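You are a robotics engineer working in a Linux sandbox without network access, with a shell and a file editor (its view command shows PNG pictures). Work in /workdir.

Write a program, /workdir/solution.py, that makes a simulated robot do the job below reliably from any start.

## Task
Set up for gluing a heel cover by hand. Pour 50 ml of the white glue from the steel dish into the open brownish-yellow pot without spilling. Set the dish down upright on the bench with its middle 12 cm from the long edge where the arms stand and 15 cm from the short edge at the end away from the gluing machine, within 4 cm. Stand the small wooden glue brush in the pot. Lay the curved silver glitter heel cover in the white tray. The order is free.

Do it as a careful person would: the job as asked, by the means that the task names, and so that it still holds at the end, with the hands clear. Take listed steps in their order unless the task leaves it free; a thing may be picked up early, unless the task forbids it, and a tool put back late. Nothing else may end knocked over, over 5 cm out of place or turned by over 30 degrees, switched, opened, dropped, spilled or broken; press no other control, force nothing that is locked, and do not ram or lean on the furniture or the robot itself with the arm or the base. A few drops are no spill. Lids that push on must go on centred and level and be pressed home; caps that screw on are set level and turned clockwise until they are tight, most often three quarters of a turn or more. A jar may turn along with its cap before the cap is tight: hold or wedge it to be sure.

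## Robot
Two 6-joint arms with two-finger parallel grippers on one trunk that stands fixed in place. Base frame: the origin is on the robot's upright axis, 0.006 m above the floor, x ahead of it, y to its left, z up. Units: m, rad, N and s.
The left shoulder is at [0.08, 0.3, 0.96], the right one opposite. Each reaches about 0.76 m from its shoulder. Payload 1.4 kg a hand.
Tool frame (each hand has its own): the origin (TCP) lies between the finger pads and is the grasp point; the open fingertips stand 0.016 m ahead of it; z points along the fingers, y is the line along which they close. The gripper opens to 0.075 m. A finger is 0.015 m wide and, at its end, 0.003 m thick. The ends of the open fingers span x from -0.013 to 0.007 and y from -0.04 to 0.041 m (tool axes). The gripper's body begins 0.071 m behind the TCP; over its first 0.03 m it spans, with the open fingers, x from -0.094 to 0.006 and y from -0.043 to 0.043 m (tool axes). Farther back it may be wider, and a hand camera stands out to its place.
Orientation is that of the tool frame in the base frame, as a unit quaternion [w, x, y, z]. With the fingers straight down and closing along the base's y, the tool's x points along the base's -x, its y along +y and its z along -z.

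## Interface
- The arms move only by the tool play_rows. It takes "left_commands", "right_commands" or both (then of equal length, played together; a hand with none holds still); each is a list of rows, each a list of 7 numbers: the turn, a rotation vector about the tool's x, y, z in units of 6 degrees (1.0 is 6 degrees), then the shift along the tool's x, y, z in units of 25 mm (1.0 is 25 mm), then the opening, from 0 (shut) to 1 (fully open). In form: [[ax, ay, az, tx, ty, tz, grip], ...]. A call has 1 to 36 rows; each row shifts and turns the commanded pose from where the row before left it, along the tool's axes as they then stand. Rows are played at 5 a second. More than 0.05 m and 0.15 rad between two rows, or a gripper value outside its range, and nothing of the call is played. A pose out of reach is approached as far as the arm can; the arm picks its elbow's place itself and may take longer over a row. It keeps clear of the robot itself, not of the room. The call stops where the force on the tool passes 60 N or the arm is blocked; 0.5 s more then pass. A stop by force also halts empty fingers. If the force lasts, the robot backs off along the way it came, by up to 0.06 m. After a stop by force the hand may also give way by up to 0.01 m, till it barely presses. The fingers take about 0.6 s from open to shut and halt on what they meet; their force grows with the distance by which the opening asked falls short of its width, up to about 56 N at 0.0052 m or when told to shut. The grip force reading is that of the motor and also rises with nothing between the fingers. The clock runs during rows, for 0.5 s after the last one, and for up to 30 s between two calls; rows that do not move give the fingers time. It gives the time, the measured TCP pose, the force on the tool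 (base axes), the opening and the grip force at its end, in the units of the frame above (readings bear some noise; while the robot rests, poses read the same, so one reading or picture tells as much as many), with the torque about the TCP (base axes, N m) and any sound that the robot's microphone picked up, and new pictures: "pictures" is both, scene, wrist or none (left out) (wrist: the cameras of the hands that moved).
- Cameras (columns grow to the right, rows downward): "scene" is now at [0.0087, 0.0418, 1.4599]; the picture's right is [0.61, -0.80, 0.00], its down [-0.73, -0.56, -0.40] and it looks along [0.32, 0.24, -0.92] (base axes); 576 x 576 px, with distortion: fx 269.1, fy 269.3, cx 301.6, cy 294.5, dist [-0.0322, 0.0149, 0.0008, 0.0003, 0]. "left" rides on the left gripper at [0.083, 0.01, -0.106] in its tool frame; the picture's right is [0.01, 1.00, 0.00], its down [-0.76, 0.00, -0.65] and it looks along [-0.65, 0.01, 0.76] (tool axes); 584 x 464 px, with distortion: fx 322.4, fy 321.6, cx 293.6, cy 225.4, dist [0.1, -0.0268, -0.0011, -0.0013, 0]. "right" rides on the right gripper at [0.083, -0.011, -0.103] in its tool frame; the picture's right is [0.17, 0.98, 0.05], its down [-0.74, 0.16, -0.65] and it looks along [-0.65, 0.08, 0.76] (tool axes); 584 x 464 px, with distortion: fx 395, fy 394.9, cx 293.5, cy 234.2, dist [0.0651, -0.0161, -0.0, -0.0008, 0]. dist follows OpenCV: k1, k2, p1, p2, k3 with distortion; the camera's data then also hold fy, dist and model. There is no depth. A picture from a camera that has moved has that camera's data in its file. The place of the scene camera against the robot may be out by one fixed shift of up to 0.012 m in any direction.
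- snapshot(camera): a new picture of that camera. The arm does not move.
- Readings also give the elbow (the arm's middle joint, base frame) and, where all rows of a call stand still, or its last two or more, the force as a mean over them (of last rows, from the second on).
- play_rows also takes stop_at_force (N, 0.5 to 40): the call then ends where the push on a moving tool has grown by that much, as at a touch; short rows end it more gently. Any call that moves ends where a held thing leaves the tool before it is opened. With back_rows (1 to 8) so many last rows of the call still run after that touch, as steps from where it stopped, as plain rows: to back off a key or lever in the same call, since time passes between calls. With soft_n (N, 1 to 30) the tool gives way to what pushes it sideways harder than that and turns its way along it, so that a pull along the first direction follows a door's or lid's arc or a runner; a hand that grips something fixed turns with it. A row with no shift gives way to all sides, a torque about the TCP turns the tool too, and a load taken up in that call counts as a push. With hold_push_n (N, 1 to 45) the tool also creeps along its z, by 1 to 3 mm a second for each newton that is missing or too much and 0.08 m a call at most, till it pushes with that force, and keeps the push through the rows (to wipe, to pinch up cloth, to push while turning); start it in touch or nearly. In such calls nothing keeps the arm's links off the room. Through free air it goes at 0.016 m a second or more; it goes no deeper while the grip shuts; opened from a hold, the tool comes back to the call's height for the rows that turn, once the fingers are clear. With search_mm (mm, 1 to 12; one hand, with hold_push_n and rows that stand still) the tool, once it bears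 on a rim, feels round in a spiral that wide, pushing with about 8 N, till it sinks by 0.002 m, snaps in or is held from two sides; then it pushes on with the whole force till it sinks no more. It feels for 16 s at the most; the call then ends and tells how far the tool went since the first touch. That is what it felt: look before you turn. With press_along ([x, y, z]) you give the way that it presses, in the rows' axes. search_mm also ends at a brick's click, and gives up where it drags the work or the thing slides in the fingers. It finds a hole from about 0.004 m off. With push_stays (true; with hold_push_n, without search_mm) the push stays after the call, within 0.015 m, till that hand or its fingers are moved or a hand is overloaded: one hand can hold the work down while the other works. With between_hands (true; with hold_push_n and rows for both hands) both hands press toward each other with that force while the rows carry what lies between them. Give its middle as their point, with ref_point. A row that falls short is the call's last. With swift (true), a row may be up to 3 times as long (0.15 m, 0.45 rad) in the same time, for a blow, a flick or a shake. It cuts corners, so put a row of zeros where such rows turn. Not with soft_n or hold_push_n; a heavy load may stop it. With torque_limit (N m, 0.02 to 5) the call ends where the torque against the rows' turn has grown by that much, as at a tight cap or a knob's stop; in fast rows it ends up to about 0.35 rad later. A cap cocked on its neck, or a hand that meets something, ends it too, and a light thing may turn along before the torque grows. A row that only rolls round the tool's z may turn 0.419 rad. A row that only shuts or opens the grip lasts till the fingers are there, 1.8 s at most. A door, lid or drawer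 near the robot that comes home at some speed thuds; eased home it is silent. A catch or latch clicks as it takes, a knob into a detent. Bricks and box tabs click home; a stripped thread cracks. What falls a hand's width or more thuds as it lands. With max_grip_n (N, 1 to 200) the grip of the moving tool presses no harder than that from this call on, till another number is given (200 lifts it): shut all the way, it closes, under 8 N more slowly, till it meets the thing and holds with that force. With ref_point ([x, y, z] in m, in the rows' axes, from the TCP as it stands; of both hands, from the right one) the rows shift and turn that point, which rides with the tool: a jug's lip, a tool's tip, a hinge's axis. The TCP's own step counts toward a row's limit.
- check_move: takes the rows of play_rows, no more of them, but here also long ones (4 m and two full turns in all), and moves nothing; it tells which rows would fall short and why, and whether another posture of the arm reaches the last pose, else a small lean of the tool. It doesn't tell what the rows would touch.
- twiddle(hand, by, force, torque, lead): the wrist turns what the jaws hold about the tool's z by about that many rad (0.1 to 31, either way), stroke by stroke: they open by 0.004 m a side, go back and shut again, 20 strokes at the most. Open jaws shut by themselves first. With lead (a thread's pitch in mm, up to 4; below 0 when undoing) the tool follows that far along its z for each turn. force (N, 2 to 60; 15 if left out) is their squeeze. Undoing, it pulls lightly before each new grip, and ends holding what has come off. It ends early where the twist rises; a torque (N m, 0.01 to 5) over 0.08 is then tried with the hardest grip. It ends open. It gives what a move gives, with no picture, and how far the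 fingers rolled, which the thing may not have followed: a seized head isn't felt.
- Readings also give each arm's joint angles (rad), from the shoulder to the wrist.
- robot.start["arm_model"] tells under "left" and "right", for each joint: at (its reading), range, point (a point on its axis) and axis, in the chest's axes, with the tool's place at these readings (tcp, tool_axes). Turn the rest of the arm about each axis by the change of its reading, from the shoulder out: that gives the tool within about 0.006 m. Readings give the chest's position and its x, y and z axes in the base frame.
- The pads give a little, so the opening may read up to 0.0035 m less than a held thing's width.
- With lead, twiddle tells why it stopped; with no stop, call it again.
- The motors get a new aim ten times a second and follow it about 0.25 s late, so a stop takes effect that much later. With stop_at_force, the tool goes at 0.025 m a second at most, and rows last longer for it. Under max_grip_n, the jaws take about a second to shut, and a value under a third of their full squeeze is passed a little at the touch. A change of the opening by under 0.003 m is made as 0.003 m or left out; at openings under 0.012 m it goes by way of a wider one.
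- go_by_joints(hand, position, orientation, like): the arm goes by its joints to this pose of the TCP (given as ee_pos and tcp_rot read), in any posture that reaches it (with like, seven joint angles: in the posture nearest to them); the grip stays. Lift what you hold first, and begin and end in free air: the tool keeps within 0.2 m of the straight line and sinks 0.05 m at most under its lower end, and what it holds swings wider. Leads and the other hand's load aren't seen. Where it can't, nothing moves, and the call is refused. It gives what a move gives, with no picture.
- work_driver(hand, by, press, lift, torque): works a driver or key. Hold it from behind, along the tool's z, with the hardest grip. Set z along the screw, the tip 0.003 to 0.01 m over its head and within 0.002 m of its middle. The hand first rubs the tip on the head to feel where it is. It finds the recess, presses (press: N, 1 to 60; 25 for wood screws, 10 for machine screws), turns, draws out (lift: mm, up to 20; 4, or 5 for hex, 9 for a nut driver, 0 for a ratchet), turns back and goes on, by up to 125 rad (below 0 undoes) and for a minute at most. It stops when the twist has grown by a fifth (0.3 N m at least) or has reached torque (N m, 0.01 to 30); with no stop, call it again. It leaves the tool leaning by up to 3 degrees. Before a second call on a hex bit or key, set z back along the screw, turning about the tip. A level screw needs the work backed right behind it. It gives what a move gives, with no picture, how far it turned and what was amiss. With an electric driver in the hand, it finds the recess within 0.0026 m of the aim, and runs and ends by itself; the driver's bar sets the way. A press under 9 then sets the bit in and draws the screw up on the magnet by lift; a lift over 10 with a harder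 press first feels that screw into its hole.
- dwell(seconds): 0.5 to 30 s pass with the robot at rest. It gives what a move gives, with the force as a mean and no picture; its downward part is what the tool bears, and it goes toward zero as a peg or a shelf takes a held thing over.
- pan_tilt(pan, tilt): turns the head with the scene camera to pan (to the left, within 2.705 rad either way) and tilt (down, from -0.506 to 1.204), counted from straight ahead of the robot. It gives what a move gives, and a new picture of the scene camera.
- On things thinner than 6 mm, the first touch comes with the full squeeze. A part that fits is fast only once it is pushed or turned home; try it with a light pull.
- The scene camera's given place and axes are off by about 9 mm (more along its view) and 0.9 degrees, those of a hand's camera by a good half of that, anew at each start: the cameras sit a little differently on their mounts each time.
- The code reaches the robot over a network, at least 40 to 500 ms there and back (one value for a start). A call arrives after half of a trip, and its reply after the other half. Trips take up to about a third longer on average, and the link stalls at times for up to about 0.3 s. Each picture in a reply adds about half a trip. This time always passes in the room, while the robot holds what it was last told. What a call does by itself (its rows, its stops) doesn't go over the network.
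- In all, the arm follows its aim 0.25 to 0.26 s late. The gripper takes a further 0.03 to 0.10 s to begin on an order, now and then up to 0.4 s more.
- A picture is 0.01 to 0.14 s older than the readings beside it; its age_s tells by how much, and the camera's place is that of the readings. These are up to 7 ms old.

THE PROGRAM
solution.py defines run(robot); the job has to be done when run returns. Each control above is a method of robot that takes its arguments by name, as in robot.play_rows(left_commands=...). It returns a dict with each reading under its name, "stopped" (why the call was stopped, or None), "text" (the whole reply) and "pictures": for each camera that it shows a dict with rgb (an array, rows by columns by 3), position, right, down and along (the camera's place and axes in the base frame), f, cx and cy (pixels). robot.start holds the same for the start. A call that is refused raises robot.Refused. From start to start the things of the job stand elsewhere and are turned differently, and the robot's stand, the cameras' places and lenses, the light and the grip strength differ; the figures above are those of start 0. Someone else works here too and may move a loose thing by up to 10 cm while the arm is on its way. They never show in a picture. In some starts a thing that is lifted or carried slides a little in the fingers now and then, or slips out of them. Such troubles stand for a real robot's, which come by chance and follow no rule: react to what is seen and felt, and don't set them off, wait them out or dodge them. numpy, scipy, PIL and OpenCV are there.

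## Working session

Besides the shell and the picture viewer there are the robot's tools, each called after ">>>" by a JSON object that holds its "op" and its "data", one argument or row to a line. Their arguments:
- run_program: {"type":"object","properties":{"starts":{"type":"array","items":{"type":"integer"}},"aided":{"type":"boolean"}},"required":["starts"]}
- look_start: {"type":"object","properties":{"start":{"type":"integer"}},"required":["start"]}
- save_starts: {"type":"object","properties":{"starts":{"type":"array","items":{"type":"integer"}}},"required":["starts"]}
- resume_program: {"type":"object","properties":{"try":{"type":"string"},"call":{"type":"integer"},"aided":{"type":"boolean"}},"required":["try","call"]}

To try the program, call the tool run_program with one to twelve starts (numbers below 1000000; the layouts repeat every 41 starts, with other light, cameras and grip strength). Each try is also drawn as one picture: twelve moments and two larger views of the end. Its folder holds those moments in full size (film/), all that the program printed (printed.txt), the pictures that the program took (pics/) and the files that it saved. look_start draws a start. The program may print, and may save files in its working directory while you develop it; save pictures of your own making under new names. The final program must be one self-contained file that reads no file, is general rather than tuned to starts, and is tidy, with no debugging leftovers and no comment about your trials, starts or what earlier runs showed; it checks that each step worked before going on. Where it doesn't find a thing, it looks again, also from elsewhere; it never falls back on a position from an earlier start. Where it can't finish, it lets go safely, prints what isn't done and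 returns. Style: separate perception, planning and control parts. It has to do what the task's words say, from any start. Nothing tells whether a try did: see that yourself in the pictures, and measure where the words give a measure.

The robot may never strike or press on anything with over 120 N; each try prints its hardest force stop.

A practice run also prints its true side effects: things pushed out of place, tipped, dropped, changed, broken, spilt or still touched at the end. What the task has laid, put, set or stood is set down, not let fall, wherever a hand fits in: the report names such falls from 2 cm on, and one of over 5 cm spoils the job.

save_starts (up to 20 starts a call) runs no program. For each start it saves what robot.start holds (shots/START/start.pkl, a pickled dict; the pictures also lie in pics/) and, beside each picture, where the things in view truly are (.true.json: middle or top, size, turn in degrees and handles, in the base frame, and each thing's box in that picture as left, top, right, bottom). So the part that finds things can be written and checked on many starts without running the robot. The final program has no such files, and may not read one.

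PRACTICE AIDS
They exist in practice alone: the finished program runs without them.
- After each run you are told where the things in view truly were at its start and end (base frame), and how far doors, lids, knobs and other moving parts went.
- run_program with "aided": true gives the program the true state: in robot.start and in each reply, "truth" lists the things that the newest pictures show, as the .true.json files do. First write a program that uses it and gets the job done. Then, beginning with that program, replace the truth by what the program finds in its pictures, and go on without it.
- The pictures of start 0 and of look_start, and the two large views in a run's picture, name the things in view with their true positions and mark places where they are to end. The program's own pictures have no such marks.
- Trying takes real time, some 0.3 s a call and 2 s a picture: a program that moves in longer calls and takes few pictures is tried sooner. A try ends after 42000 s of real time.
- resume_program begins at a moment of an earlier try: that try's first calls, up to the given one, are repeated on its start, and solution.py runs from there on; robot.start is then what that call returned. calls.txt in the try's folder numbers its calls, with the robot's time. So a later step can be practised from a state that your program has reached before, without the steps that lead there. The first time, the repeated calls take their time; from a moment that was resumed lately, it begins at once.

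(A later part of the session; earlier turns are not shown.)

>>> {"op": "run_program", "data": {
  "starts": [1003,1100,1233,1358,1499,1573,1640,1733,1829,1937,2038,2139]
}}

```text
start 1003: the program ran to its end; ended at 301 s after 211 calls; force stops 0; side effects: none; picture: runs/035_start1003/film.png
truly, at the start (base frame, m): steel glue dish middle [0.66, -0.312, 0.754], turned 121.0 degrees; yellow glue pot middle [0.55, -0.134, 0.776], turned 46.0 degrees; bench back strip top [0.348, 0.014, 0.734], turned 130.0 degrees; glue brush middle [0.522, -0.272, 0.739], turned 68.0 degrees; long glitter heel cover middle [0.442, -0.112, 0.735], its own corners [[0.476, -0.093, 0.735], [0.455, -0.041, 0.735], [0.389, -0.161, 0.735], [0.444, -0.151, 0.735]], 100% lying open; white work tray middle [0.336, 0.035, 0.749], turned 161.0 degrees; wooden mallet middle [0.357, 0.499, 0.787], turned -169.0 degrees; batch card middle [0.41, 0.218, 0.743], turned 139.0 degrees; glued block of batch cards middle [0.41, 0.212, 0.739], turned 132.0 degrees; yellow pull ring middle [0.43, 0.377, 0.737], turned 138.0 degrees; tangle of rubber bands middle [0.31, 0.5, 0.753], turned 145.0 degrees; tally sheet middle [0.503, 0.313, 0.748], its own corners [[0.611, 0.314, 0.747], [0.538, 0.416, 0.747], [0.395, 0.312, 0.747], [0.468, 0.211, 0.747]], 100% lying open; glue pot lid middle [0.435, 0.444, 0.739], turned 130.0 degrees; tally book middle [0.516, 0.322, 0.741], turned 126.0 degrees; rubber stamp middle [0.468, 0.124, 0.774], turned 125.0 degrees; tangle of rubber bands middle [0.344, 0.548, 0.753], turned 145.0 degrees
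truly, at the end (base frame, m): steel glue dish middle [0.713, -0.397, 0.754], turned 80.0 degrees; yellow glue pot middle [0.56, -0.14, 0.776], turned 44.0 degrees; bench back strip top [0.348, 0.014, 0.734], turned 130.0 degrees; glue brush middle [0.565, -0.12, 0.793], turned -92.0 degrees; long glitter heel cover middle [0.336, 0.041, 0.743], its own corners [[0.321, 0.065, 0.739], [0.275, 0.034, 0.739], [0.384, 0.004, 0.739], [0.36, 0.055, 0.739]], 96% lying open; white work tray middle [0.336, 0.035, 0.749], turned 161.0 degrees; wooden mallet middle [0.357, 0.499, 0.787], turned -169.0 degrees; tangle of rubber bands middle [0.31, 0.5, 0.753], turned 145.0 degrees; glue pot lid middle [0.435, 0.444, 0.739], turned 130.0 degrees; tangle of rubber bands middle [0.344, 0.548, 0.753], turned 145.0 degrees; yellow pull ring middle [0.43, 0.377, 0.737], turned 138.0 degrees; tangle of rubber bands middle [0.243, 0.548, 0.753], turned 145.0 degrees; rubber band tin middle [0.259, 0.572, 0.753], turned 145.0 degrees; tangle of rubber bands middle [0.276, 0.596, 0.753], turned 145.0 degrees; tally sheet middle [0.503, 0.313, 0.748], its own corners [[0.611, 0.314, 0.747], [0.538, 0.416, 0.747], [0.395, 0.312, 0.747], [0.468, 0.211, 0.747]], 100% lying open; bundle of maroon heel covers middle [0.457, 0.546, 0.737], turned 135.0 degrees
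[  7   20.4] scale 1.0023 true {} head [ 11.2   6.4 -29.1] cam [] goal [ 0.706  -0.3992  0.7108]
Done: laying the heel cover in the tray.
[142  196.6] poured 50.0
[164  236.6] poured stock 49.8
Done: pouring 50 ml of glue into the pot.
Done: setting the dish down by the bench's corner.
Done: standing the brush in the pot.
wall 2509 clock 300.9 calls 212

start 1100: the program ran to its end; ended at 363 s after 247 calls; force stops 0; side effects: none; picture: runs/035_start1100/film.png
truly, at the start (base frame, m): steel glue dish middle [0.536, -0.305, 0.755], turned 75.0 degrees; yellow glue pot middle [0.474, -0.096, 0.777], turned -171.0 degrees; bench back strip top [0.265, 0.072, 0.735], turned 131.0 degrees; glue brush middle [0.392, -0.187, 0.74], turned 10.0 degrees; long glitter heel cover middle [0.361, -0.052, 0.736], its own corners [[0.394, -0.032, 0.736], [0.373, 0.019, 0.736], [0.309, -0.101, 0.736], [0.363, -0.091, 0.736]], 100% lying open; white work tray middle [0.24, 0.057, 0.75], turned 36.0 degrees; batch card middle [0.322, 0.277, 0.744], turned 140.0 degrees; glued block of batch cards middle [0.322, 0.271, 0.74], turned 133.0 degrees; rubber stamp middle [0.409, 0.2, 0.775], turned 143.0 degrees; tally sheet middle [0.413, 0.373, 0.748], its own corners [[0.521, 0.376, 0.747], [0.445, 0.476, 0.748], [0.305, 0.37, 0.748], [0.381, 0.27, 0.747]], 100% lying open; tally book middle [0.426, 0.382, 0.742], turned 127.0 degrees; yellow pull ring middle [0.339, 0.435, 0.738], turned 139.0 degrees; glue pot lid middle [0.343, 0.502, 0.74], turned 131.0 degrees; wooden mallet middle [0.264, 0.555, 0.787], turned -168.0 degrees; large shoe heel middle [0.531, 0.212, 0.747], turned 20.0 degrees; tangle of rubber bands middle [0.217, 0.555, 0.754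], turned 146.0 degrees
truly, at the end (base frame, m): steel glue dish middle [0.614, -0.325, 0.755], turned 116.0 degrees; yellow glue pot middle [0.474, -0.097, 0.777], turned -171.0 degrees; bench back strip top [0.265, 0.072, 0.735], turned 131.0 degrees; glue brush middle [0.488, -0.109, 0.793], turned 125.0 degrees; long glitter heel cover middle [0.254, 0.056, 0.745], its own corners [[0.227, 0.054, 0.741], [0.237, -0.001, 0.74], [0.307, 0.081, 0.741], [0.251, 0.086, 0.74]], 97% lying open; white work tray middle [0.24, 0.057, 0.75], turned 36.0 degrees; yellow pull ring middle [0.339, 0.435, 0.738], turned 139.0 degrees; tally sheet middle [0.413, 0.373, 0.748], its own corners [[0.521, 0.376, 0.747], [0.445, 0.476, 0.748], [0.305, 0.37, 0.748], [0.381, 0.27, 0.747]], 100% lying open; glue pot lid middle [0.343, 0.502, 0.74], turned 131.0 degrees; tally book middle [0.426, 0.382, 0.742], turned 127.0 degrees; wooden mallet middle [0.264, 0.555, 0.787], turned -168.0 degrees; batch card middle [0.322, 0.277, 0.744], turned 140.0 degrees; tangle of rubber bands middle [0.217, 0.555, 0.754], turned 146.0 degrees; glued block of batch cards middle [0.322, 0.271, 0.74], turned 133.0 degrees; bundle of maroon heel covers middle [0.363, 0.604, 0.739], turned 136.0 degrees; rubber stamp middle [0.409, 0.2, 0.775], turned 143.0 degrees
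[  9   23.7] scale 0.9943 true {} head [37.7 -3.5 -4.6] cam [[-0.6, 1.5, -0.4], [-0.4, 1.8, -0.8]] goal [ 0.6286 -0.329   0.7325]
Done: laying the heel cover in the tray.
[108  157.1] RECOVER Trouble('the right arm stopped: stopped in row 1 (right hand): the held thing left the tool; the commanded pose is now the measured one')
[172  259.1] poured 50.0
[192  295.1] poured stock 50.5
Done: pouring 50 ml of glue into the pot.
Done: setting the dish down by the bench's corner.
Done: standing the brush in the pot.
wall 3008 clock 362.6 calls 248

start 1233: the program ran to its end; ended at 652 s after 386 calls; force stops 0; side effects: none; picture: runs/035_start1233/film.png
truly, at the start (base frame, m): steel glue dish middle [0.712, -0.189, 0.778], turned -103.0 degrees; yellow glue pot middle [0.613, -0.088, 0.8], turned 50.0 degrees; bench back strip top [0.35, 0.069, 0.757], turned 141.0 degrees; glue brush middle [0.525, -0.189, 0.762], turned 103.0 degrees; long glitter heel cover middle [0.472, -0.041, 0.758], its own corners [[0.503, -0.014, 0.757], [0.471, 0.035, 0.757], [0.427, -0.101, 0.758], [0.481, -0.08, 0.757]], 100% lying open; white work tray middle [0.309, 0.058, 0.772], turned -47.0 degrees; batch card middle [0.372, 0.291, 0.766], turned 150.0 degrees; glued block of batch cards middle [0.373, 0.284, 0.762], turned 143.0 degrees; tally sheet middle [0.448, 0.406, 0.77], its own corners [[0.558, 0.429, 0.77], [0.462, 0.518, 0.77], [0.338, 0.384, 0.77], [0.433, 0.295, 0.77]], 100% lying open; tally book middle [0.459, 0.418, 0.764], turned 137.0 degrees; rubber stamp middle [0.497, 0.177, 0.798], turned 111.0 degrees; yellow pull ring middle [0.36, 0.457, 0.76], turned 149.0 degrees; large shoe heel middle [0.559, 0.235, 0.77], turned 14.0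 degrees; glue pot lid middle [0.352, 0.527, 0.762], turned 141.0 degrees; medium shoe heel middle [0.603, 0.477, 0.768], turned 61.0 degrees; small shoe heel middle [0.601, 0.121, 0.767], turned 1.0 degrees
truly, at the end (base frame, m): steel glue dish middle [0.782, -0.29, 0.778], turned -126.0 degrees; yellow glue pot middle [0.635, -0.073, 0.8], turned 52.0 degrees; bench back strip top [0.35, 0.069, 0.757], turned 141.0 degrees; glue brush middle [0.624, -0.052, 0.818], turned -12.0 degrees; long glitter heel cover middle [0.311, 0.058, 0.766], its own corners [[0.308, 0.09, 0.762], [0.252, 0.074, 0.762], [0.334, 0.0, 0.762], [0.344, 0.057, 0.762]], 99% lying open; white work tray middle [0.309, 0.058, 0.772], turned -47.0 degrees; yellow pull ring middle [0.36, 0.457, 0.76], turned 149.0 degrees; tally sheet middle [0.448, 0.406, 0.77], its own corners [[0.558, 0.429, 0.77], [0.462, 0.518, 0.77], [0.338, 0.384, 0.77], [0.433, 0.295, 0.77]], 100% lying open; glue pot lid middle [0.352, 0.527, 0.762], turned 141.0 degrees; batch card middle [0.372, 0.291, 0.766], turned 150.0 degrees; wooden mallet middle [0.261, 0.567, 0.812], turned -158.0 degrees; tally book middle [0.459, 0.418, 0.764], turned 137.0 degrees; glued block of batch cards middle [0.373, 0.284, 0.762], turned 143.0 degrees; tangle of rubber bands middle [0.213, 0.558, 0.777], turned 156.0 degrees; tangle of rubber bands middle [0.238, 0.614, 0.777], turned 156.0 degrees; bundle of maroon heel covers middle [0.354, 0.635, 0.76], turned 146.0 degrees
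[  9   29.2] scale 1.0223 true {} head [-0.4 30.4 -0.4] cam [] goal [ 0.7865 -0.2927  0.7652]
Done: laying the heel cover in the tray.
[ 98  165.1] RECOVER Trouble('the right arm stopped: stopped in row 1 (right hand): the held thing left the tool; the commanded pose is now the measured one')
[134  237.8] RECOVER Trouble('the right arm stopped: stopped in row 1 (right hand): the held thing left the tool; the commanded pose is now the measured one')
[172  303.1] RECOVER Trouble('the right arm stopped: stopped in row 1 (right hand): the held thing left the tool; the commanded pose is now the measured one')
[241  417.3] poured 50.0
[261  455.1] poured stock 48.2
Done: pouring 50 ml of glue into the pot.
Done: setting the dish down by the bench's corner.
[321  548.4] RECOVER Trouble('the pot keeps moving')
Done: standing the brush in the pot.
wall 3530 clock 652.1 calls 387

start 1358: the program ran to its end; ended at 364 s after 222 calls; force stops 0; side effects: none; picture: runs/035_start1358/film.png
truly, at the start (base frame, m): steel glue dish middle [0.699, -0.158, 0.749], turned 173.0 degrees; yellow glue pot middle [0.561, -0.026, 0.77], turned -29.0 degrees; bench back strip top [0.336, 0.114, 0.729], turned 141.0 degrees; glue brush middle [0.516, -0.128, 0.733], turned -65.0 degrees; long glitter heel cover middle [0.452, 0.009, 0.729], its own corners [[0.481, 0.034, 0.729], [0.451, 0.08, 0.729], [0.409, -0.049, 0.729], [0.461, -0.029, 0.729]], 100% lying open; white work tray middle [0.271, 0.148, 0.743], turned -58.0 degrees; rubber stamp middle [0.463, 0.22, 0.768], turned 118.0 degrees; glued block of batch cards middle [0.358, 0.319, 0.733], turned 143.0 degrees; batch card middle [0.357, 0.324, 0.737], turned 150.0 degrees; small shoe heel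 middle [0.56, 0.149, 0.738], turned -14.0 degrees; large shoe heel middle [0.593, 0.105, 0.736], turned 144.0 degrees
truly, at the end (base frame, m): steel glue dish middle [0.744, -0.232, 0.749], turned -177.0 degrees; yellow glue pot middle [0.571, -0.016, 0.77], turned -38.0 degrees; bench back strip top [0.336, 0.114, 0.729], turned 141.0 degrees; glue brush middle [0.559, 0.002, 0.787], turned -21.0 degrees; long glitter heel cover middle [0.274, 0.15, 0.738], its own corners [[0.276, 0.174, 0.733], [0.221, 0.182, 0.735], [0.294, 0.092, 0.733], [0.304, 0.147, 0.734]], 95% lying open; white work tray middle [0.271, 0.148, 0.743], turned -58.0 degrees; batch card middle [0.357, 0.324, 0.737], turned 150.0 degrees; tally sheet middle [0.429, 0.435, 0.742], its own corners [[0.535, 0.456, 0.742], [0.443, 0.541, 0.742], [0.324, 0.413, 0.742], [0.415, 0.328, 0.742]], 100% lying open; yellow pull ring middle [0.346, 0.483, 0.731], turned 149.0 degrees; glued block of batch cards middle [0.358, 0.319, 0.733], turned 143.0 degrees; tally book middle [0.44, 0.446, 0.736], turned 137.0 degrees; glue pot lid middle [0.338, 0.549, 0.733], turned 141.0 degrees; wooden mallet middle [0.252, 0.588, 0.781], turned -158.0 degrees; tangle of rubber bands middle [0.206, 0.58, 0.748], turned 156.0 degrees; rubber stamp middle [0.463, 0.22, 0.768], turned 118.0 degrees; tangle of rubber bands middle [0.23, 0.633, 0.748], turned 156.0 degrees
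[  7   24.3] scale 0.987 true {} head [ 16.6 -17.1 -12.3] cam [[-1.5, -0.7, 1.7]] goal [ 0.748  -0.2302  0.726 ]
Done: laying the heel cover in the tray.
[124  208.5] poured 50.0
[145  249.9] poured stock 51.3
Done: pouring 50 ml of glue into the pot.
Done: setting the dish down by the bench's corner.
[155  267.6] RECOVER Moved('the brush is not where it was')
Done: standing the brush in the pot.
wall 3220 clock 364.2 calls 223

start 1499: the program ran to its end; ended at 353 s after 216 calls; force stops 0; side effects: none; picture: runs/035_start1499/film.png
truly, at the start (base frame, m): steel glue dish middle [0.669, -0.255, 0.792], turned -152.0 degrees; yellow glue pot middle [0.596, -0.043, 0.815], turned 95.0 degrees; bench back strip top [0.33, 0.116, 0.772], turned 140.0 degrees; glue brush middle [0.513, -0.172, 0.776], turned 153.0 degrees; long glitter heel cover middle [0.448, 0.003, 0.772], its own corners [[0.48, 0.028, 0.772], [0.449, 0.078, 0.772], [0.402, -0.056, 0.772], [0.457, -0.037, 0.772]], 100% lying open; white work tray middle [0.265, 0.093, 0.787], turned 142.0 degrees; rubber stamp middle [0.455, 0.271, 0.813], turned 153.0 degrees; batch card middle [0.358, 0.336, 0.781], turned 149.0 degrees; glued block of batch cards middle [0.359, 0.33, 0.777], turned 142.0 degrees; tally sheet middle [0.437, 0.449, 0.785], its own corners [[0.548, 0.469, 0.785], [0.455, 0.56, 0.785], [0.326, 0.43, 0.785], [0.419, 0.338, 0.785]], 100% lying open; tally book middle [0.449, 0.461, 0.779], turned 135.0 degrees; large shoe heel middle [0.593, 0.251, 0.784], turned 77.0 degrees; yellow pull ring middle [0.351, 0.502, 0.774], turned 148.0 degrees; small shoe heel middle [0.542, 0.146, 0.781], turned -58.0 degrees; medium shoe heel middle [0.654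, 0.37, 0.783], turned -115.0 degrees; large shoe heel middle [0.63, 0.452, 0.798], turned 116.0 degrees
truly, at the end (base frame, m): steel glue dish middle [0.758, -0.262, 0.792], turned -152.0 degrees; yellow glue pot middle [0.596, -0.043, 0.815], turned 96.0 degrees; bench back strip top [0.33, 0.116, 0.772], turned 140.0 degrees; glue brush middle [0.579, -0.038, 0.832], turned 7.0 degrees; long glitter heel cover middle [0.267, 0.091, 0.78], its own corners [[0.257, 0.121, 0.778], [0.207, 0.091, 0.776], [0.301, 0.04, 0.777], [0.299, 0.098, 0.776]], 98% lying open; white work tray middle [0.265, 0.093, 0.787], turned 142.0 degrees; batch card middle [0.358, 0.336, 0.781], turned 149.0 degrees; glued block of batch cards middle [0.359, 0.33, 0.777], turned 142.0 degrees; tally sheet middle [0.437, 0.449, 0.785], its own corners [[0.548, 0.469, 0.785], [0.455, 0.56, 0.785], [0.326, 0.43, 0.785], [0.419, 0.338, 0.785]], 100% lying open; yellow pull ring middle [0.351, 0.502, 0.774], turned 148.0 degrees; tally book middle [0.449, 0.461, 0.779], turned 135.0 degrees; glue pot lid middle [0.345, 0.572, 0.776], turned 140.0 degrees; rubber stamp middle [0.455, 0.271, 0.813], turned 153.0 degrees; wooden mallet middle [0.255, 0.614, 0.826], turned -159.0 degrees; tangle of rubber bands middle [0.207, 0.608, 0.791], turned 154.0 degrees; medium shoe heel middle [0.56, 0.556, 0.783], turned 9.0 degrees
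[  7   18.6] scale 1.0244 true {} head [ 1.5 -0.4  5.6] cam [[5.4, -3.3, -11.6], [5.4, -3.3, -11.6]] goal [ 0.7519 -0.2615  0.7718]
Done: laying the heel cover in the tray.
[122  194.7] poured 50.0
[143  235.2] poured stock 48.9
Done: pouring 50 ml of glue into the pot.
Done: setting the dish down by the bench's corner.
Done: standing the brush in the pot.
wall 2995 clock 352.8 calls 217

start 1573: the program ran to its end; ended at 456 s after 267 calls; force stops 0; side effects: none; picture: runs/035_start1573/film.png
truly, at the start (base frame, m): steel glue dish middle [0.632, -0.167, 0.746], turned 156.0 degrees; yellow glue pot middle [0.533, -0.055, 0.768], turned 35.0 degrees; bench back strip top [0.326, 0.088, 0.727], turned 140.0 degrees; glue brush middle [0.499, -0.2, 0.731], turned 133.0 degrees; long glitter heel cover middle [0.44, -0.019, 0.727], its own corners [[0.47, 0.006, 0.727], [0.44, 0.052, 0.727], [0.396, -0.076, 0.727], [0.448, -0.057, 0.727]], 100% lying open; white work tray middle [0.269, 0.138, 0.741], turned 7.0 degrees; rubber stamp middle [0.449, 0.189, 0.766], turned 135.0 degrees; glued block of batch cards middle [0.352, 0.292, 0.731], turned 142.0 degrees; batch card middle [0.35, 0.298, 0.735], turned 149.0 degrees; small shoe heel middle [0.546, 0.115, 0.736], turned -10.0 degrees; large shoe heel middle [0.583, 0.075, 0.734], turned 143.0 degrees
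truly, at the end (base frame, m): steel glue dish middle [0.735, -0.263, 0.747], turned 147.0 degrees; yellow glue pot middle [0.533, -0.055, 0.768], turned 36.0 degrees; bench back strip top [0.326, 0.088, 0.727], turned 140.0 degrees; glue brush middle [0.551, -0.064, 0.785], turned 131.0 degrees; long glitter heel cover middle [0.275, 0.144, 0.734], its own corners [[0.247, 0.157, 0.732], [0.224, 0.107, 0.731], [0.339, 0.137, 0.731], [0.295, 0.17, 0.731]], 100% lying open; white work tray middle [0.269, 0.138, 0.741], turned 7.0 degrees; yellow pull ring middle [0.31, 0.455, 0.729], turned 131.0 degrees; tally sheet middle [0.425, 0.407, 0.739], its own corners [[0.531, 0.427, 0.739], [0.441, 0.513, 0.739], [0.32, 0.387, 0.739], [0.409, 0.301, 0.739]], 100% lying open; tally book middle [0.436, 0.418, 0.734], turned 136.0 degrees; glue pot lid middle [0.336, 0.523, 0.731], turned 140.0 degrees; batch card middle [0.35, 0.298, 0.735], turned 149.0 degrees; wooden mallet middle [0.25, 0.563, 0.779], turned -159.0 degrees; glued block of batch cards middle [0.352, 0.292, 0.731], turned 142.0 degrees; tangle of rubber bands middle [0.204, 0.556, 0.746], turned 155.0 degrees; tangle of rubber bands middle [0.229, 0.609, 0.746], turned 155.0 degrees; bundle of maroon heel covers middle [0.34, 0.626, 0.73], turned 145.0 degrees
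[  7   22.8] scale 0.9992 true {} head [ 14.2  -0.2 -26.5] cam [[-3.3, 2.4, 3.5]] goal [ 0.7397 -0.2651  0.7162]
Done: laying the heel cover in the tray.
[103  174.4] RECOVER Trouble('the right arm stopped: stopped in row 1 (right hand): the held thing left the tool; the commanded pose is now the measured one')
[167  288.4] poured 50.0
[189  333.3] poured stock 51.5
Done: pouring 50 ml of glue into the pot.
Done: setting the dish down by the bench's corner.
Done: standing the brush in the pot.
wall 2970 clock 456.4 calls 268

start 1640: the program ran to its end; ended at 284 s after 186 calls; force stops 0; side effects: none; picture: runs/035_start1640/film.png
truly, at the start (base frame, m): steel glue dish middle [0.611, -0.233, 0.782], turned -121.0 degrees; yellow glue pot middle [0.542, -0.084, 0.804], turned -79.0 degrees; bench back strip top [0.28, 0.101, 0.761], turned 140.0 degrees; glue brush middle [0.472, -0.185, 0.766], turned -56.0 degrees; long glitter heel cover middle [0.4, -0.012, 0.761], its own corners [[0.431, 0.014, 0.761], [0.4, 0.064, 0.761], [0.353, -0.071, 0.761], [0.408, -0.052, 0.761]], 100% lying open; white work tray middle [0.301, 0.126, 0.776], turned -163.0 degrees; rubber stamp middle [0.42, 0.22, 0.802], turned 125.0 degrees; batch card middle [0.306, 0.322, 0.769], turned 149.0 degrees; glued block of batch cards middle [0.307, 0.316, 0.766], turned 142.0 degrees; large shoe heel middle [0.498, 0.293, 0.774], turned 98.0 degrees; tally sheet middle [0.385, 0.437, 0.774], its own corners [[0.496, 0.457, 0.774], [0.402, 0.548, 0.774], [0.274, 0.416, 0.774], [0.368, 0.325, 0.773]], 100% lying open; tally book middle [0.396, 0.448, 0.768], turned 136.0 degrees; small shoe heel middle [0.496, 0.138, 0.77], turned -24.0 degrees;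 medium shoe heel middle [0.573, 0.193, 0.772], turned -131.0 degrees; medium shoe heel middle [0.617, 0.338, 0.772], turned -98.0 degrees; large shoe heel middle [0.578, 0.441, 0.787], turned 116.0 degrees
truly, at the end (base frame, m): steel glue dish middle [0.719, -0.273, 0.782], turned -106.0 degrees; yellow glue pot middle [0.54, -0.084, 0.804], turned -79.0 degrees; bench back strip top [0.28, 0.101, 0.761], turned 140.0 degrees; glue brush middle [0.542, -0.067, 0.82], turned -93.0 degrees; long glitter heel cover middle [0.288, 0.134, 0.769], its own corners [[0.262, 0.147, 0.765], [0.236, 0.095, 0.765], [0.352, 0.132, 0.766], [0.301, 0.161, 0.767]], 97% lying open; white work tray middle [0.301, 0.126, 0.776], turned -163.0 degrees; tally sheet middle [0.385, 0.437, 0.774], its own corners [[0.496, 0.457, 0.774], [0.402, 0.548, 0.774], [0.274, 0.416, 0.774], [0.368, 0.325, 0.773]], 100% lying open; tally book middle [0.396, 0.448, 0.768], turned 136.0 degrees; batch card middle [0.306, 0.322, 0.769], turned 149.0 degrees; yellow pull ring middle [0.298, 0.489, 0.763], turned 148.0 degrees; glued block of batch cards middle [0.307, 0.316, 0.766], turned 142.0 degrees; glue pot lid middle [0.291, 0.559, 0.765], turned 140.0 degrees; rubber stamp middle [0.42, 0.22, 0.802], turned 125.0 degrees; large shoe heel middle [0.498, 0.293, 0.774], turned 98.0 degrees; medium shoe heel middle [0.541, 0.504, 0.772], turned 60.0 degrees; wooden mallet middle [0.201, 0.601, 0.815], turned -159.0 degrees
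[  7   17.8] scale 1.0249 true {} head [13.7 24.   0.4] cam [[3.1, -2.8, -1.8], [2.5, -3.1, -0.5]] goal [ 0.7102 -0.2716  0.7658]
Done: laying the heel cover in the tray.
[123  186.2] poured 50.0
[144  223.7] poured stock 49.9
Done: pouring 50 ml of glue into the pot.
Done: setting the dish down by the bench's corner.
Done: standing the brush in the pot.
wall 2750 clock 284.2 calls 187

start 1733: the program ran to its end; ended at 349 s after 223 calls; force stops 0; side effects: none; picture: runs/035_start1733/film.png
truly, at the start (base frame, m): steel glue dish middle [0.6, -0.25, 0.786], turned -91.0 degrees; yellow glue pot middle [0.557, -0.078, 0.808], turned 148.0 degrees; bench back strip top [0.32, 0.104, 0.765], turned 136.0 degrees; glue brush middle [0.397, -0.121, 0.77], turned 145.0 degrees; long glitter heel cover middle [0.431, -0.015, 0.766], its own corners [[0.464, 0.009, 0.766], [0.436, 0.06, 0.766], [0.382, -0.071, 0.766], [0.437, -0.055, 0.766]], 100% lying open; white work tray middle [0.285, 0.058, 0.781], turned -178.0 degrees; batch card middle [0.358, 0.322, 0.774], turned 145.0 degrees; glued block of batch cards middle [0.36, 0.315, 0.77], turned 138.0 degrees; rubber stamp middle [0.472, 0.231, 0.806], turned 118.0 degrees; tally sheet middle [0.444, 0.43, 0.778], its own corners [[0.555, 0.444, 0.778], [0.468, 0.54, 0.778], [0.333, 0.417, 0.778], [0.42, 0.321, 0.778]], 100% lying open; large shoe heel middle [0.546, 0.274, 0.778], turned 40.0 degrees; tally book middle [0.456, 0.441, 0.772], turned 132.0 degrees; yellow pull ring middle [0.352, 0.486, 0.768], turned 133.0 degrees; medium shoe heel middle [0.594, 0.203, 0.776], turned -148.0 degrees; small shoe heel middle [0.562, 0.129, 0.775], turned -6.0 degrees; large shoe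 heel middle [0.636, 0.423, 0.792], turned 113.0 degrees
truly, at the end (base frame, m): steel glue dish middle [0.732, -0.294, 0.786], turned -95.0 degrees; yellow glue pot middle [0.558, -0.076, 0.808], turned 148.0 degrees; bench back strip top [0.32, 0.104, 0.765], turned 136.0 degrees; glue brush middle [0.569, -0.079, 0.828], turned 130.0 degrees; long glitter heel cover middle [0.288, 0.067, 0.774], its own corners [[0.264, 0.084, 0.77], [0.23, 0.037, 0.77], [0.35, 0.053, 0.77], [0.307, 0.091, 0.771]], 99% lying open; white work tray middle [0.285, 0.058, 0.781], turned -178.0 degrees; batch card middle [0.358, 0.322, 0.774], turned 145.0 degrees; yellow pull ring middle [0.352, 0.486, 0.768], turned 133.0 degrees; glued block of batch cards middle [0.36, 0.315, 0.77], turned 138.0 degrees; tally sheet middle [0.444, 0.43, 0.778], its own corners [[0.555, 0.444, 0.778], [0.468, 0.54, 0.778], [0.333, 0.417, 0.778], [0.42, 0.321, 0.778]], 100% lying open; tally book middle [0.456, 0.441, 0.772], turned 132.0 degrees; glue pot lid middle [0.359, 0.557, 0.77], turned 136.0 degrees; wooden mallet middle [0.272, 0.604, 0.82], turned -162.0 degrees; rubber stamp middle [0.472, 0.231, 0.806], turned 118.0 degrees; tangle of rubber bands middle [0.223, 0.6, 0.785], turned 151.0 degrees; tangle of rubber bands middle [0.253, 0.654, 0.785], turned 151.0 degrees
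[  7   17.5] scale 1.0198 true {} head [ 8.9  6.  -1.5] cam [[8.6, -2.8, -7.5], [8.6, -2.8, -7.5]] goal [ 0.7282 -0.2968  0.7647]
Done: laying the heel cover in the tray.
[129  195.6] poured 50.0
[149  236.2] poured stock 51.8
Done: pouring 50 ml of glue into the pot.
Done: setting the dish down by the bench's corner.
Done: standing the brush in the pot.
wall 2916 clock 349.1 calls 224

start 1829: the program ran to its end; ended at 465 s after 291 calls; force stops 0; side effects: none; picture: runs/035_start1829/film.png
truly, at the start (base frame, m): steel glue dish middle [0.655, -0.166, 0.796], turned 123.0 degrees; yellow glue pot middle [0.55, -0.056, 0.818], turned -154.0 degrees; bench back strip top [0.301, 0.099, 0.775], turned 139.0 degrees; glue brush middle [0.474, -0.161, 0.78], turned -159.0 degrees; long glitter heel cover middle [0.418, -0.015, 0.776], its own corners [[0.45, 0.01, 0.775], [0.42, 0.06, 0.775], [0.371, -0.074, 0.776], [0.426, -0.055, 0.775]], 100% lying open; white work tray middle [0.311, 0.075, 0.79], turned 45.0 degrees; rubber stamp middle [0.438, 0.269, 0.816], turned 134.0 degrees; batch card middle [0.331, 0.32, 0.784], turned 148.0 degrees; glued block of batch cards middle [0.332, 0.313, 0.78], turned 141.0 degrees; tally sheet middle [0.411, 0.432, 0.788], its own corners [[0.523, 0.451, 0.788], [0.43, 0.544, 0.788], [0.3, 0.414, 0.788], [0.393, 0.322, 0.783]], 100% lying open; tally book middle [0.423, 0.444, 0.782], turned 135.0 degrees; large shoe heel middle [0.564, 0.259, 0.788], turned 37.0 degrees; yellow pull ring middle [0.326, 0.486, 0.777], turned 147.0 degrees; small shoe heel middle [0.521, 0.133, 0.785], turned -35.0 degrees; medium shoe heel middle [0.636, 0.332, 0.786], turned -37.0 degrees; medium shoe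 heel middle [0.606, 0.174, 0.786], turned -90.0 degrees
truly, at the end (base frame, m): steel glue dish middle [0.731, -0.285, 0.796], turned -177.0 degrees; yellow glue pot middle [0.55, -0.056, 0.818], turned -154.0 degrees; bench back strip top [0.301, 0.099, 0.775], turned 139.0 degrees; glue brush middle [0.553, -0.052, 0.838], turned 103.0 degrees; long glitter heel cover middle [0.312, 0.08, 0.784], its own corners [[0.284, 0.078, 0.78], [0.29, 0.02, 0.779], [0.369, 0.111, 0.78], [0.311, 0.111, 0.78]], 100% lying open; white work tray middle [0.311, 0.075, 0.79], turned 45.0 degrees; tally sheet middle [0.411, 0.432, 0.788], its own corners [[0.523, 0.451, 0.788], [0.43, 0.544, 0.788], [0.3, 0.414, 0.788], [0.393, 0.322, 0.783]], 100% lying open; yellow pull ring middle [0.326, 0.486, 0.777], turned 147.0 degrees; batch card middle [0.331, 0.32, 0.784], turned 148.0 degrees; tally book middle [0.423, 0.444, 0.782], turned 135.0 degrees; glued block of batch cards middle [0.332, 0.313, 0.78], turned 141.0 degrees; glue pot lid middle [0.32, 0.556, 0.779], turned 139.0 degrees; rubber stamp middle [0.438, 0.269, 0.816], turned 134.0 degrees; wooden mallet middle [0.231, 0.6, 0.829], turned -160.0 degrees; medium shoe heel middle [0.569, 0.497, 0.786], turned 59.0 degrees; large shoe heel middle [0.605, 0.433, 0.801], turned 115.0 degrees
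[  7   23.6] scale 1.0044 true {} head [ 23.4 -11.9   4. ] cam [] goal [ 0.7289 -0.2908  0.7729]
Done: laying the heel cover in the tray.
[ 86  149.3] RECOVER Trouble('the right arm stopped: stopped in row 1 (right hand): the held thing left the tool; the commanded pose is now the measured one')
[122  210.7] RECOVER Trouble('the right arm stopped: stopped in row 1 (right hand): the held thing left the tool; the commanded pose is now the measured one')
[186  312.1] poured 50.0
[204  347.2] poured stock 49.7
Done: pouring 50 ml of glue into the pot.
Done: setting the dish down by the bench's corner.
Done: standing the brush in the pot.
wall 3068 clock 464.7 calls 292

start 1937: the program ran to its end; ended at 521 s after 262 calls; force stops 0; side effects: spilled 38 ml or g; something was spilt; picture: runs/035_start1937/film.png
truly, at the start (base frame, m): steel glue dish middle [0.632, -0.242, 0.754], turned -73.0 degrees; yellow glue pot middle [0.562, -0.132, 0.776], turned 76.0 degrees; bench back strip top [0.323, 0.068, 0.734], turned 130.0 degrees; glue brush middle [0.435, -0.171, 0.738], turned -140.0 degrees; long glitter heel cover middle [0.418, -0.058, 0.734], its own corners [[0.452, -0.039, 0.734], [0.431, 0.013, 0.734], [0.365, -0.107, 0.734], [0.42, -0.097, 0.734]], 100% lying open; white work tray middle [0.291, 0.039, 0.748], turned 80.0 degrees; batch card middle [0.383, 0.274, 0.742], turned 139.0 degrees; glued block of batch cards middle [0.383, 0.268, 0.739], turned 132.0 degrees; yellow pull ring middle [0.402, 0.433, 0.736], turned 138.0 degrees; tally sheet middle [0.476, 0.37, 0.747], its own corners [[0.585, 0.372, 0.747], [0.51, 0.473, 0.747], [0.367, 0.368, 0.747], [0.442, 0.267, 0.747]], 100% lying open; wooden mallet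 middle [0.328, 0.555, 0.786], turned -168.0 degrees; rubber stamp middle [0.465, 0.154, 0.774], turned 112.0 degrees; tally book middle [0.489, 0.379, 0.741], turned 126.0 degrees; glue pot lid middle [0.407, 0.501, 0.738], turned 130.0 degrees; tangle of rubber bands middle [0.281, 0.556, 0.753], turned 145.0 degrees; tangle of rubber bands middle [0.315, 0.605, 0.753], turned 145.0 degrees
truly, at the end (base frame, m): steel glue dish middle [0.682, -0.362, 0.754], turned -18.0 degrees; yellow glue pot middle [0.562, -0.132, 0.776], turned 76.0 degrees; bench back strip top [0.323, 0.068, 0.734], turned 130.0 degrees; glue brush middle [0.562, -0.126, 0.785], turned -73.0 degrees; long glitter heel cover middle [0.288, 0.036, 0.741], its own corners [[0.312, 0.057, 0.739], [0.276, 0.099, 0.738], [0.256, -0.02, 0.738], [0.305, 0.007, 0.738]], 100% lying open; white work tray middle [0.291, 0.039, 0.748], turned 80.0 degrees; wooden mallet middle [0.328, 0.555, 0.786], turned -168.0 degrees; yellow pull ring middle [0.402, 0.433, 0.736], turned 138.0 degrees; glue pot lid middle [0.407, 0.501, 0.738], turned 130.0 degrees; tangle of rubber bands middle [0.281, 0.556, 0.753], turned 145.0 degrees; tally sheet middle [0.476, 0.37, 0.747], its own corners [[0.585, 0.372, 0.747], [0.51, 0.473, 0.747], [0.367, 0.368, 0.747], [0.442, 0.267, 0.747]], 100% lying open; batch card middle [0.383, 0.274, 0.742], turned 139.0 degrees; glued block of batch cards middle [0.383, 0.268, 0.739], turned 132.0 degrees; tally book middle [0.489, 0.379, 0.741], turned 126.0 degrees; tangle of rubber bands middle [0.315, 0.605, 0.753], turned 145.0 degrees; tangle of rubber bands middle [0.214, 0.603, 0.752], turned 145.0 degrees
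[  7   22.4] scale 0.9698 true {} head [14.3 -4.2 -4.9] cam [] goal [ 0.6749 -0.3615  0.733 ]
Done: laying the heel cover in the tray.
[107  199.0] RECOVER Trouble('the right arm stopped: stopped in row 9 (right hand): the held thing left the tool; the commanded pose is now the measured one')
[176  343.6] poured 50.0
[195  388.7] poured stock 46.4
Done: pouring 50 ml of glue into the pot.
Done: setting the dish down by the bench's corner.
Done: standing the brush in the pot.
wall 2855 clock 520.5 calls 263

start 2038: the program ran to its end; ended at 565 s after 339 calls; force stops 0; side effects: none; picture: runs/035_start2038/film.png
truly, at the start (base frame, m): steel glue dish middle [0.605, -0.141, 0.754], turned 139.0 degrees; yellow glue pot middle [0.423, -0.092, 0.775], turned 0.0 degrees; bench back strip top [0.25, 0.107, 0.734], turned 139.0 degrees; glue brush middle [0.536, -0.217, 0.739], turned -76.0 degrees; long glitter heel cover middle [0.362, -0.003, 0.734], its own corners [[0.392, 0.021, 0.734], [0.364, 0.069, 0.734], [0.316, -0.059, 0.734], [0.369, -0.041, 0.734]], 100% lying open; white work tray middle [0.192, 0.103, 0.748], turned 139.0 degrees; rubber stamp middle [0.384, 0.253, 0.773], turned 140.0 degrees; batch card middle [0.28, 0.318, 0.742], turned 148.0 degrees; glued block of batch cards middle [0.281, 0.312, 0.739], turned 141.0 degrees; tally sheet middle [0.358, 0.425, 0.747], its own corners [[0.464, 0.442, 0.746], [0.376, 0.531, 0.746], [0.251, 0.408, 0.746], [0.339, 0.319, 0.746]], 100% lying open; tally book middle [0.369, 0.436, 0.741], turned 135.0 degrees; large shoe heel middle [0.458, 0.216, 0.746], turned 73.0 degrees; yellow pull ring middle [0.276, 0.477, 0.736], turned 147.0 degrees; small shoe heel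 middle [0.476, 0.133, 0.743], turned -16.0 degrees; glue pot lid middle [0.271, 0.544, 0.738], turned 139.0 degrees; large shoe heel middle [0.543, 0.425, 0.759], turned 115.0 degrees
truly, at the end (base frame, m): steel glue dish middle [0.656, -0.26, 0.754], turned 139.0 degrees; yellow glue pot middle [0.423, -0.092, 0.775], turned 0.0 degrees; bench back strip top [0.25, 0.107, 0.734], turned 139.0 degrees; glue brush middle [0.427, -0.097, 0.785], turned 126.0 degrees; long glitter heel cover middle [0.204, 0.101, 0.743], its own corners [[0.212, 0.072, 0.738], [0.262, 0.096, 0.738], [0.173, 0.15, 0.74], [0.175, 0.094, 0.738]], 97% lying open; white work tray middle [0.192, 0.103, 0.748], turned 139.0 degrees; tally sheet middle [0.358, 0.425, 0.747], its own corners [[0.464, 0.442, 0.746], [0.376, 0.531, 0.746], [0.251, 0.408, 0.746], [0.339, 0.319, 0.746]], 100% lying open; tally book middle [0.369, 0.436, 0.741], turned 135.0 degrees; yellow pull ring middle [0.276, 0.477, 0.736], turned 147.0 degrees; batch card middle [0.28, 0.318, 0.742], turned 148.0 degrees; glued block of batch cards middle [0.281, 0.312, 0.739], turned 141.0 degrees; rubber stamp middle [0.384, 0.253, 0.773], turned 140.0 degrees; glue pot lid middle [0.271, 0.544, 0.738], turned 139.0 degrees; medium shoe heel middle [0.508, 0.486, 0.745], turned 59.0 degrees; large shoe heel middle [0.543, 0.425, 0.759], turned 115.0 degrees; medium shoe heel middle [0.546, 0.51, 0.756], turned 123.0 degrees
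[  7   21.0] scale 0.9998 true {} head [ -6.5   9.  -22.6] cam [] goal [ 0.6512 -0.2632  0.7278]
Done: laying the heel cover in the tray.
[125  219.4] poured 50.0
[148  262.1] poured stock 39.0
[148  262.1] RECOVER Trouble('only about 39 ml are in the pot')
[151  265.7] poured stock 39.0
[199  340.7] RECOVER Trouble("the dish doesn't show beside the pot")
[219  374.0] poured stock 39.0
[273  458.1] poured 50.0
[294  498.5] poured stock 49.3
Done: pouring 50 ml of glue into the pot.
Done: setting the dish down by the bench's corner.
Done: standing the brush in the pot.
wall 3496 clock 564.6 calls 340

start 2139: the program ran to its end; ended at 357 s after 219 calls; force stops 0; side effects: none; picture: runs/035_start2139/film.png
truly, at the start (base frame, m): steel glue dish middle [0.612, -0.222, 0.795], turned -31.0 degrees; yellow glue pot middle [0.565, -0.107, 0.818], turned 131.0 degrees; bench back strip top [0.321, 0.062, 0.774], turned 131.0 degrees; glue brush middle [0.462, -0.156, 0.779], turned 18.0 degrees; long glitter heel cover middle [0.422, -0.068, 0.775], its own corners [[0.457, -0.047, 0.775], [0.434, 0.006, 0.775], [0.367, -0.121, 0.775], [0.425, -0.109, 0.775]], 100% lying open; white work tray middle [0.236, 0.118, 0.79], turned -79.0 degrees; batch card middle [0.38, 0.277, 0.784], turned 140.0 degrees; glued block of batch cards middle [0.38, 0.271, 0.78], turned 133.0 degrees; tally sheet middle [0.476, 0.379, 0.788], its own corners [[0.589, 0.383, 0.788], [0.51, 0.487, 0.788], [0.362, 0.375, 0.788], [0.442, 0.271, 0.788]], 100% lying open; tally book middle [0.489, 0.389, 0.782], turned 127.0 degrees; rubber stamp middle [0.475, 0.177, 0.816], turned 127.0 degrees; yellow pull ring middle [0.397, 0.444, 0.777], turned 139.0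 degrees; large shoe heel middle [0.575, 0.204, 0.787], turned 53.0 degrees; glue pot lid middle [0.401, 0.515, 0.779], turned 131.0 degrees; large shoe heel middle [0.669, 0.354, 0.801], turned 108.0 degrees; small shoe heel middle [0.56, 0.058, 0.784], turned -23.0 degrees
truly, at the end (base frame, m): steel glue dish middle [0.702, -0.386, 0.795], turned -35.0 degrees; yellow glue pot middle [0.535, -0.056, 0.818], turned 132.0 degrees; bench back strip top [0.321, 0.062, 0.774], turned 131.0 degrees; glue brush middle [0.539, -0.05, 0.838], turned -73.0 degrees; long glitter heel cover middle [0.241, 0.122, 0.783], its own corners [[0.225, 0.092, 0.779], [0.281, 0.076, 0.779], [0.259, 0.182, 0.782], [0.215, 0.144, 0.779]], 99% lying open; white work tray middle [0.236, 0.118, 0.79], turned -79.0 degrees; yellow pull ring middle [0.397, 0.444, 0.777], turned 139.0 degrees; wooden mallet middle [0.318, 0.57, 0.829], turned -168.0 degrees; glue pot lid middle [0.401, 0.515, 0.779], turned 131.0 degrees; batch card middle [0.38, 0.277, 0.784], turned 140.0 degrees; tally sheet middle [0.476, 0.379, 0.788], its own corners [[0.589, 0.383, 0.788], [0.51, 0.487, 0.788], [0.362, 0.375, 0.788], [0.442, 0.271, 0.788]], 100% lying open; tangle of rubber bands middle [0.269, 0.57, 0.794], turned 146.0 degrees; glued block of batch cards middle [0.38, 0.271, 0.78], turned 133.0 degrees; tally book middle [0.489, 0.389, 0.782], turned 127.0 degrees; bundle of maroon heel covers middle [0.422, 0.622, 0.778], turned 136.0 degrees; rubber band tin middle [0.214, 0.645, 0.794], turned 146.0 degrees
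[  7   22.7] scale 1.0253 true {} head [-5.  -4.7 -3.4] cam [[4.7, -2.4, 1.6]] goal [ 0.6979 -0.3917  0.7759]
Done: laying the heel cover in the tray.
[ 91  151.1] RECOVER Trouble('the right arm stopped: stopped in row 1 (right hand): the held thing left the tool; the commanded pose is now the measured one')
[158  255.8] poured 50.0
[177  295.1] poured stock 49.7
Done: pouring 50 ml of glue into the pot.
Done: setting the dish down by the bench's corner.
Done: standing the brush in the pot.
wall 2864 clock 356.9 calls 220
```

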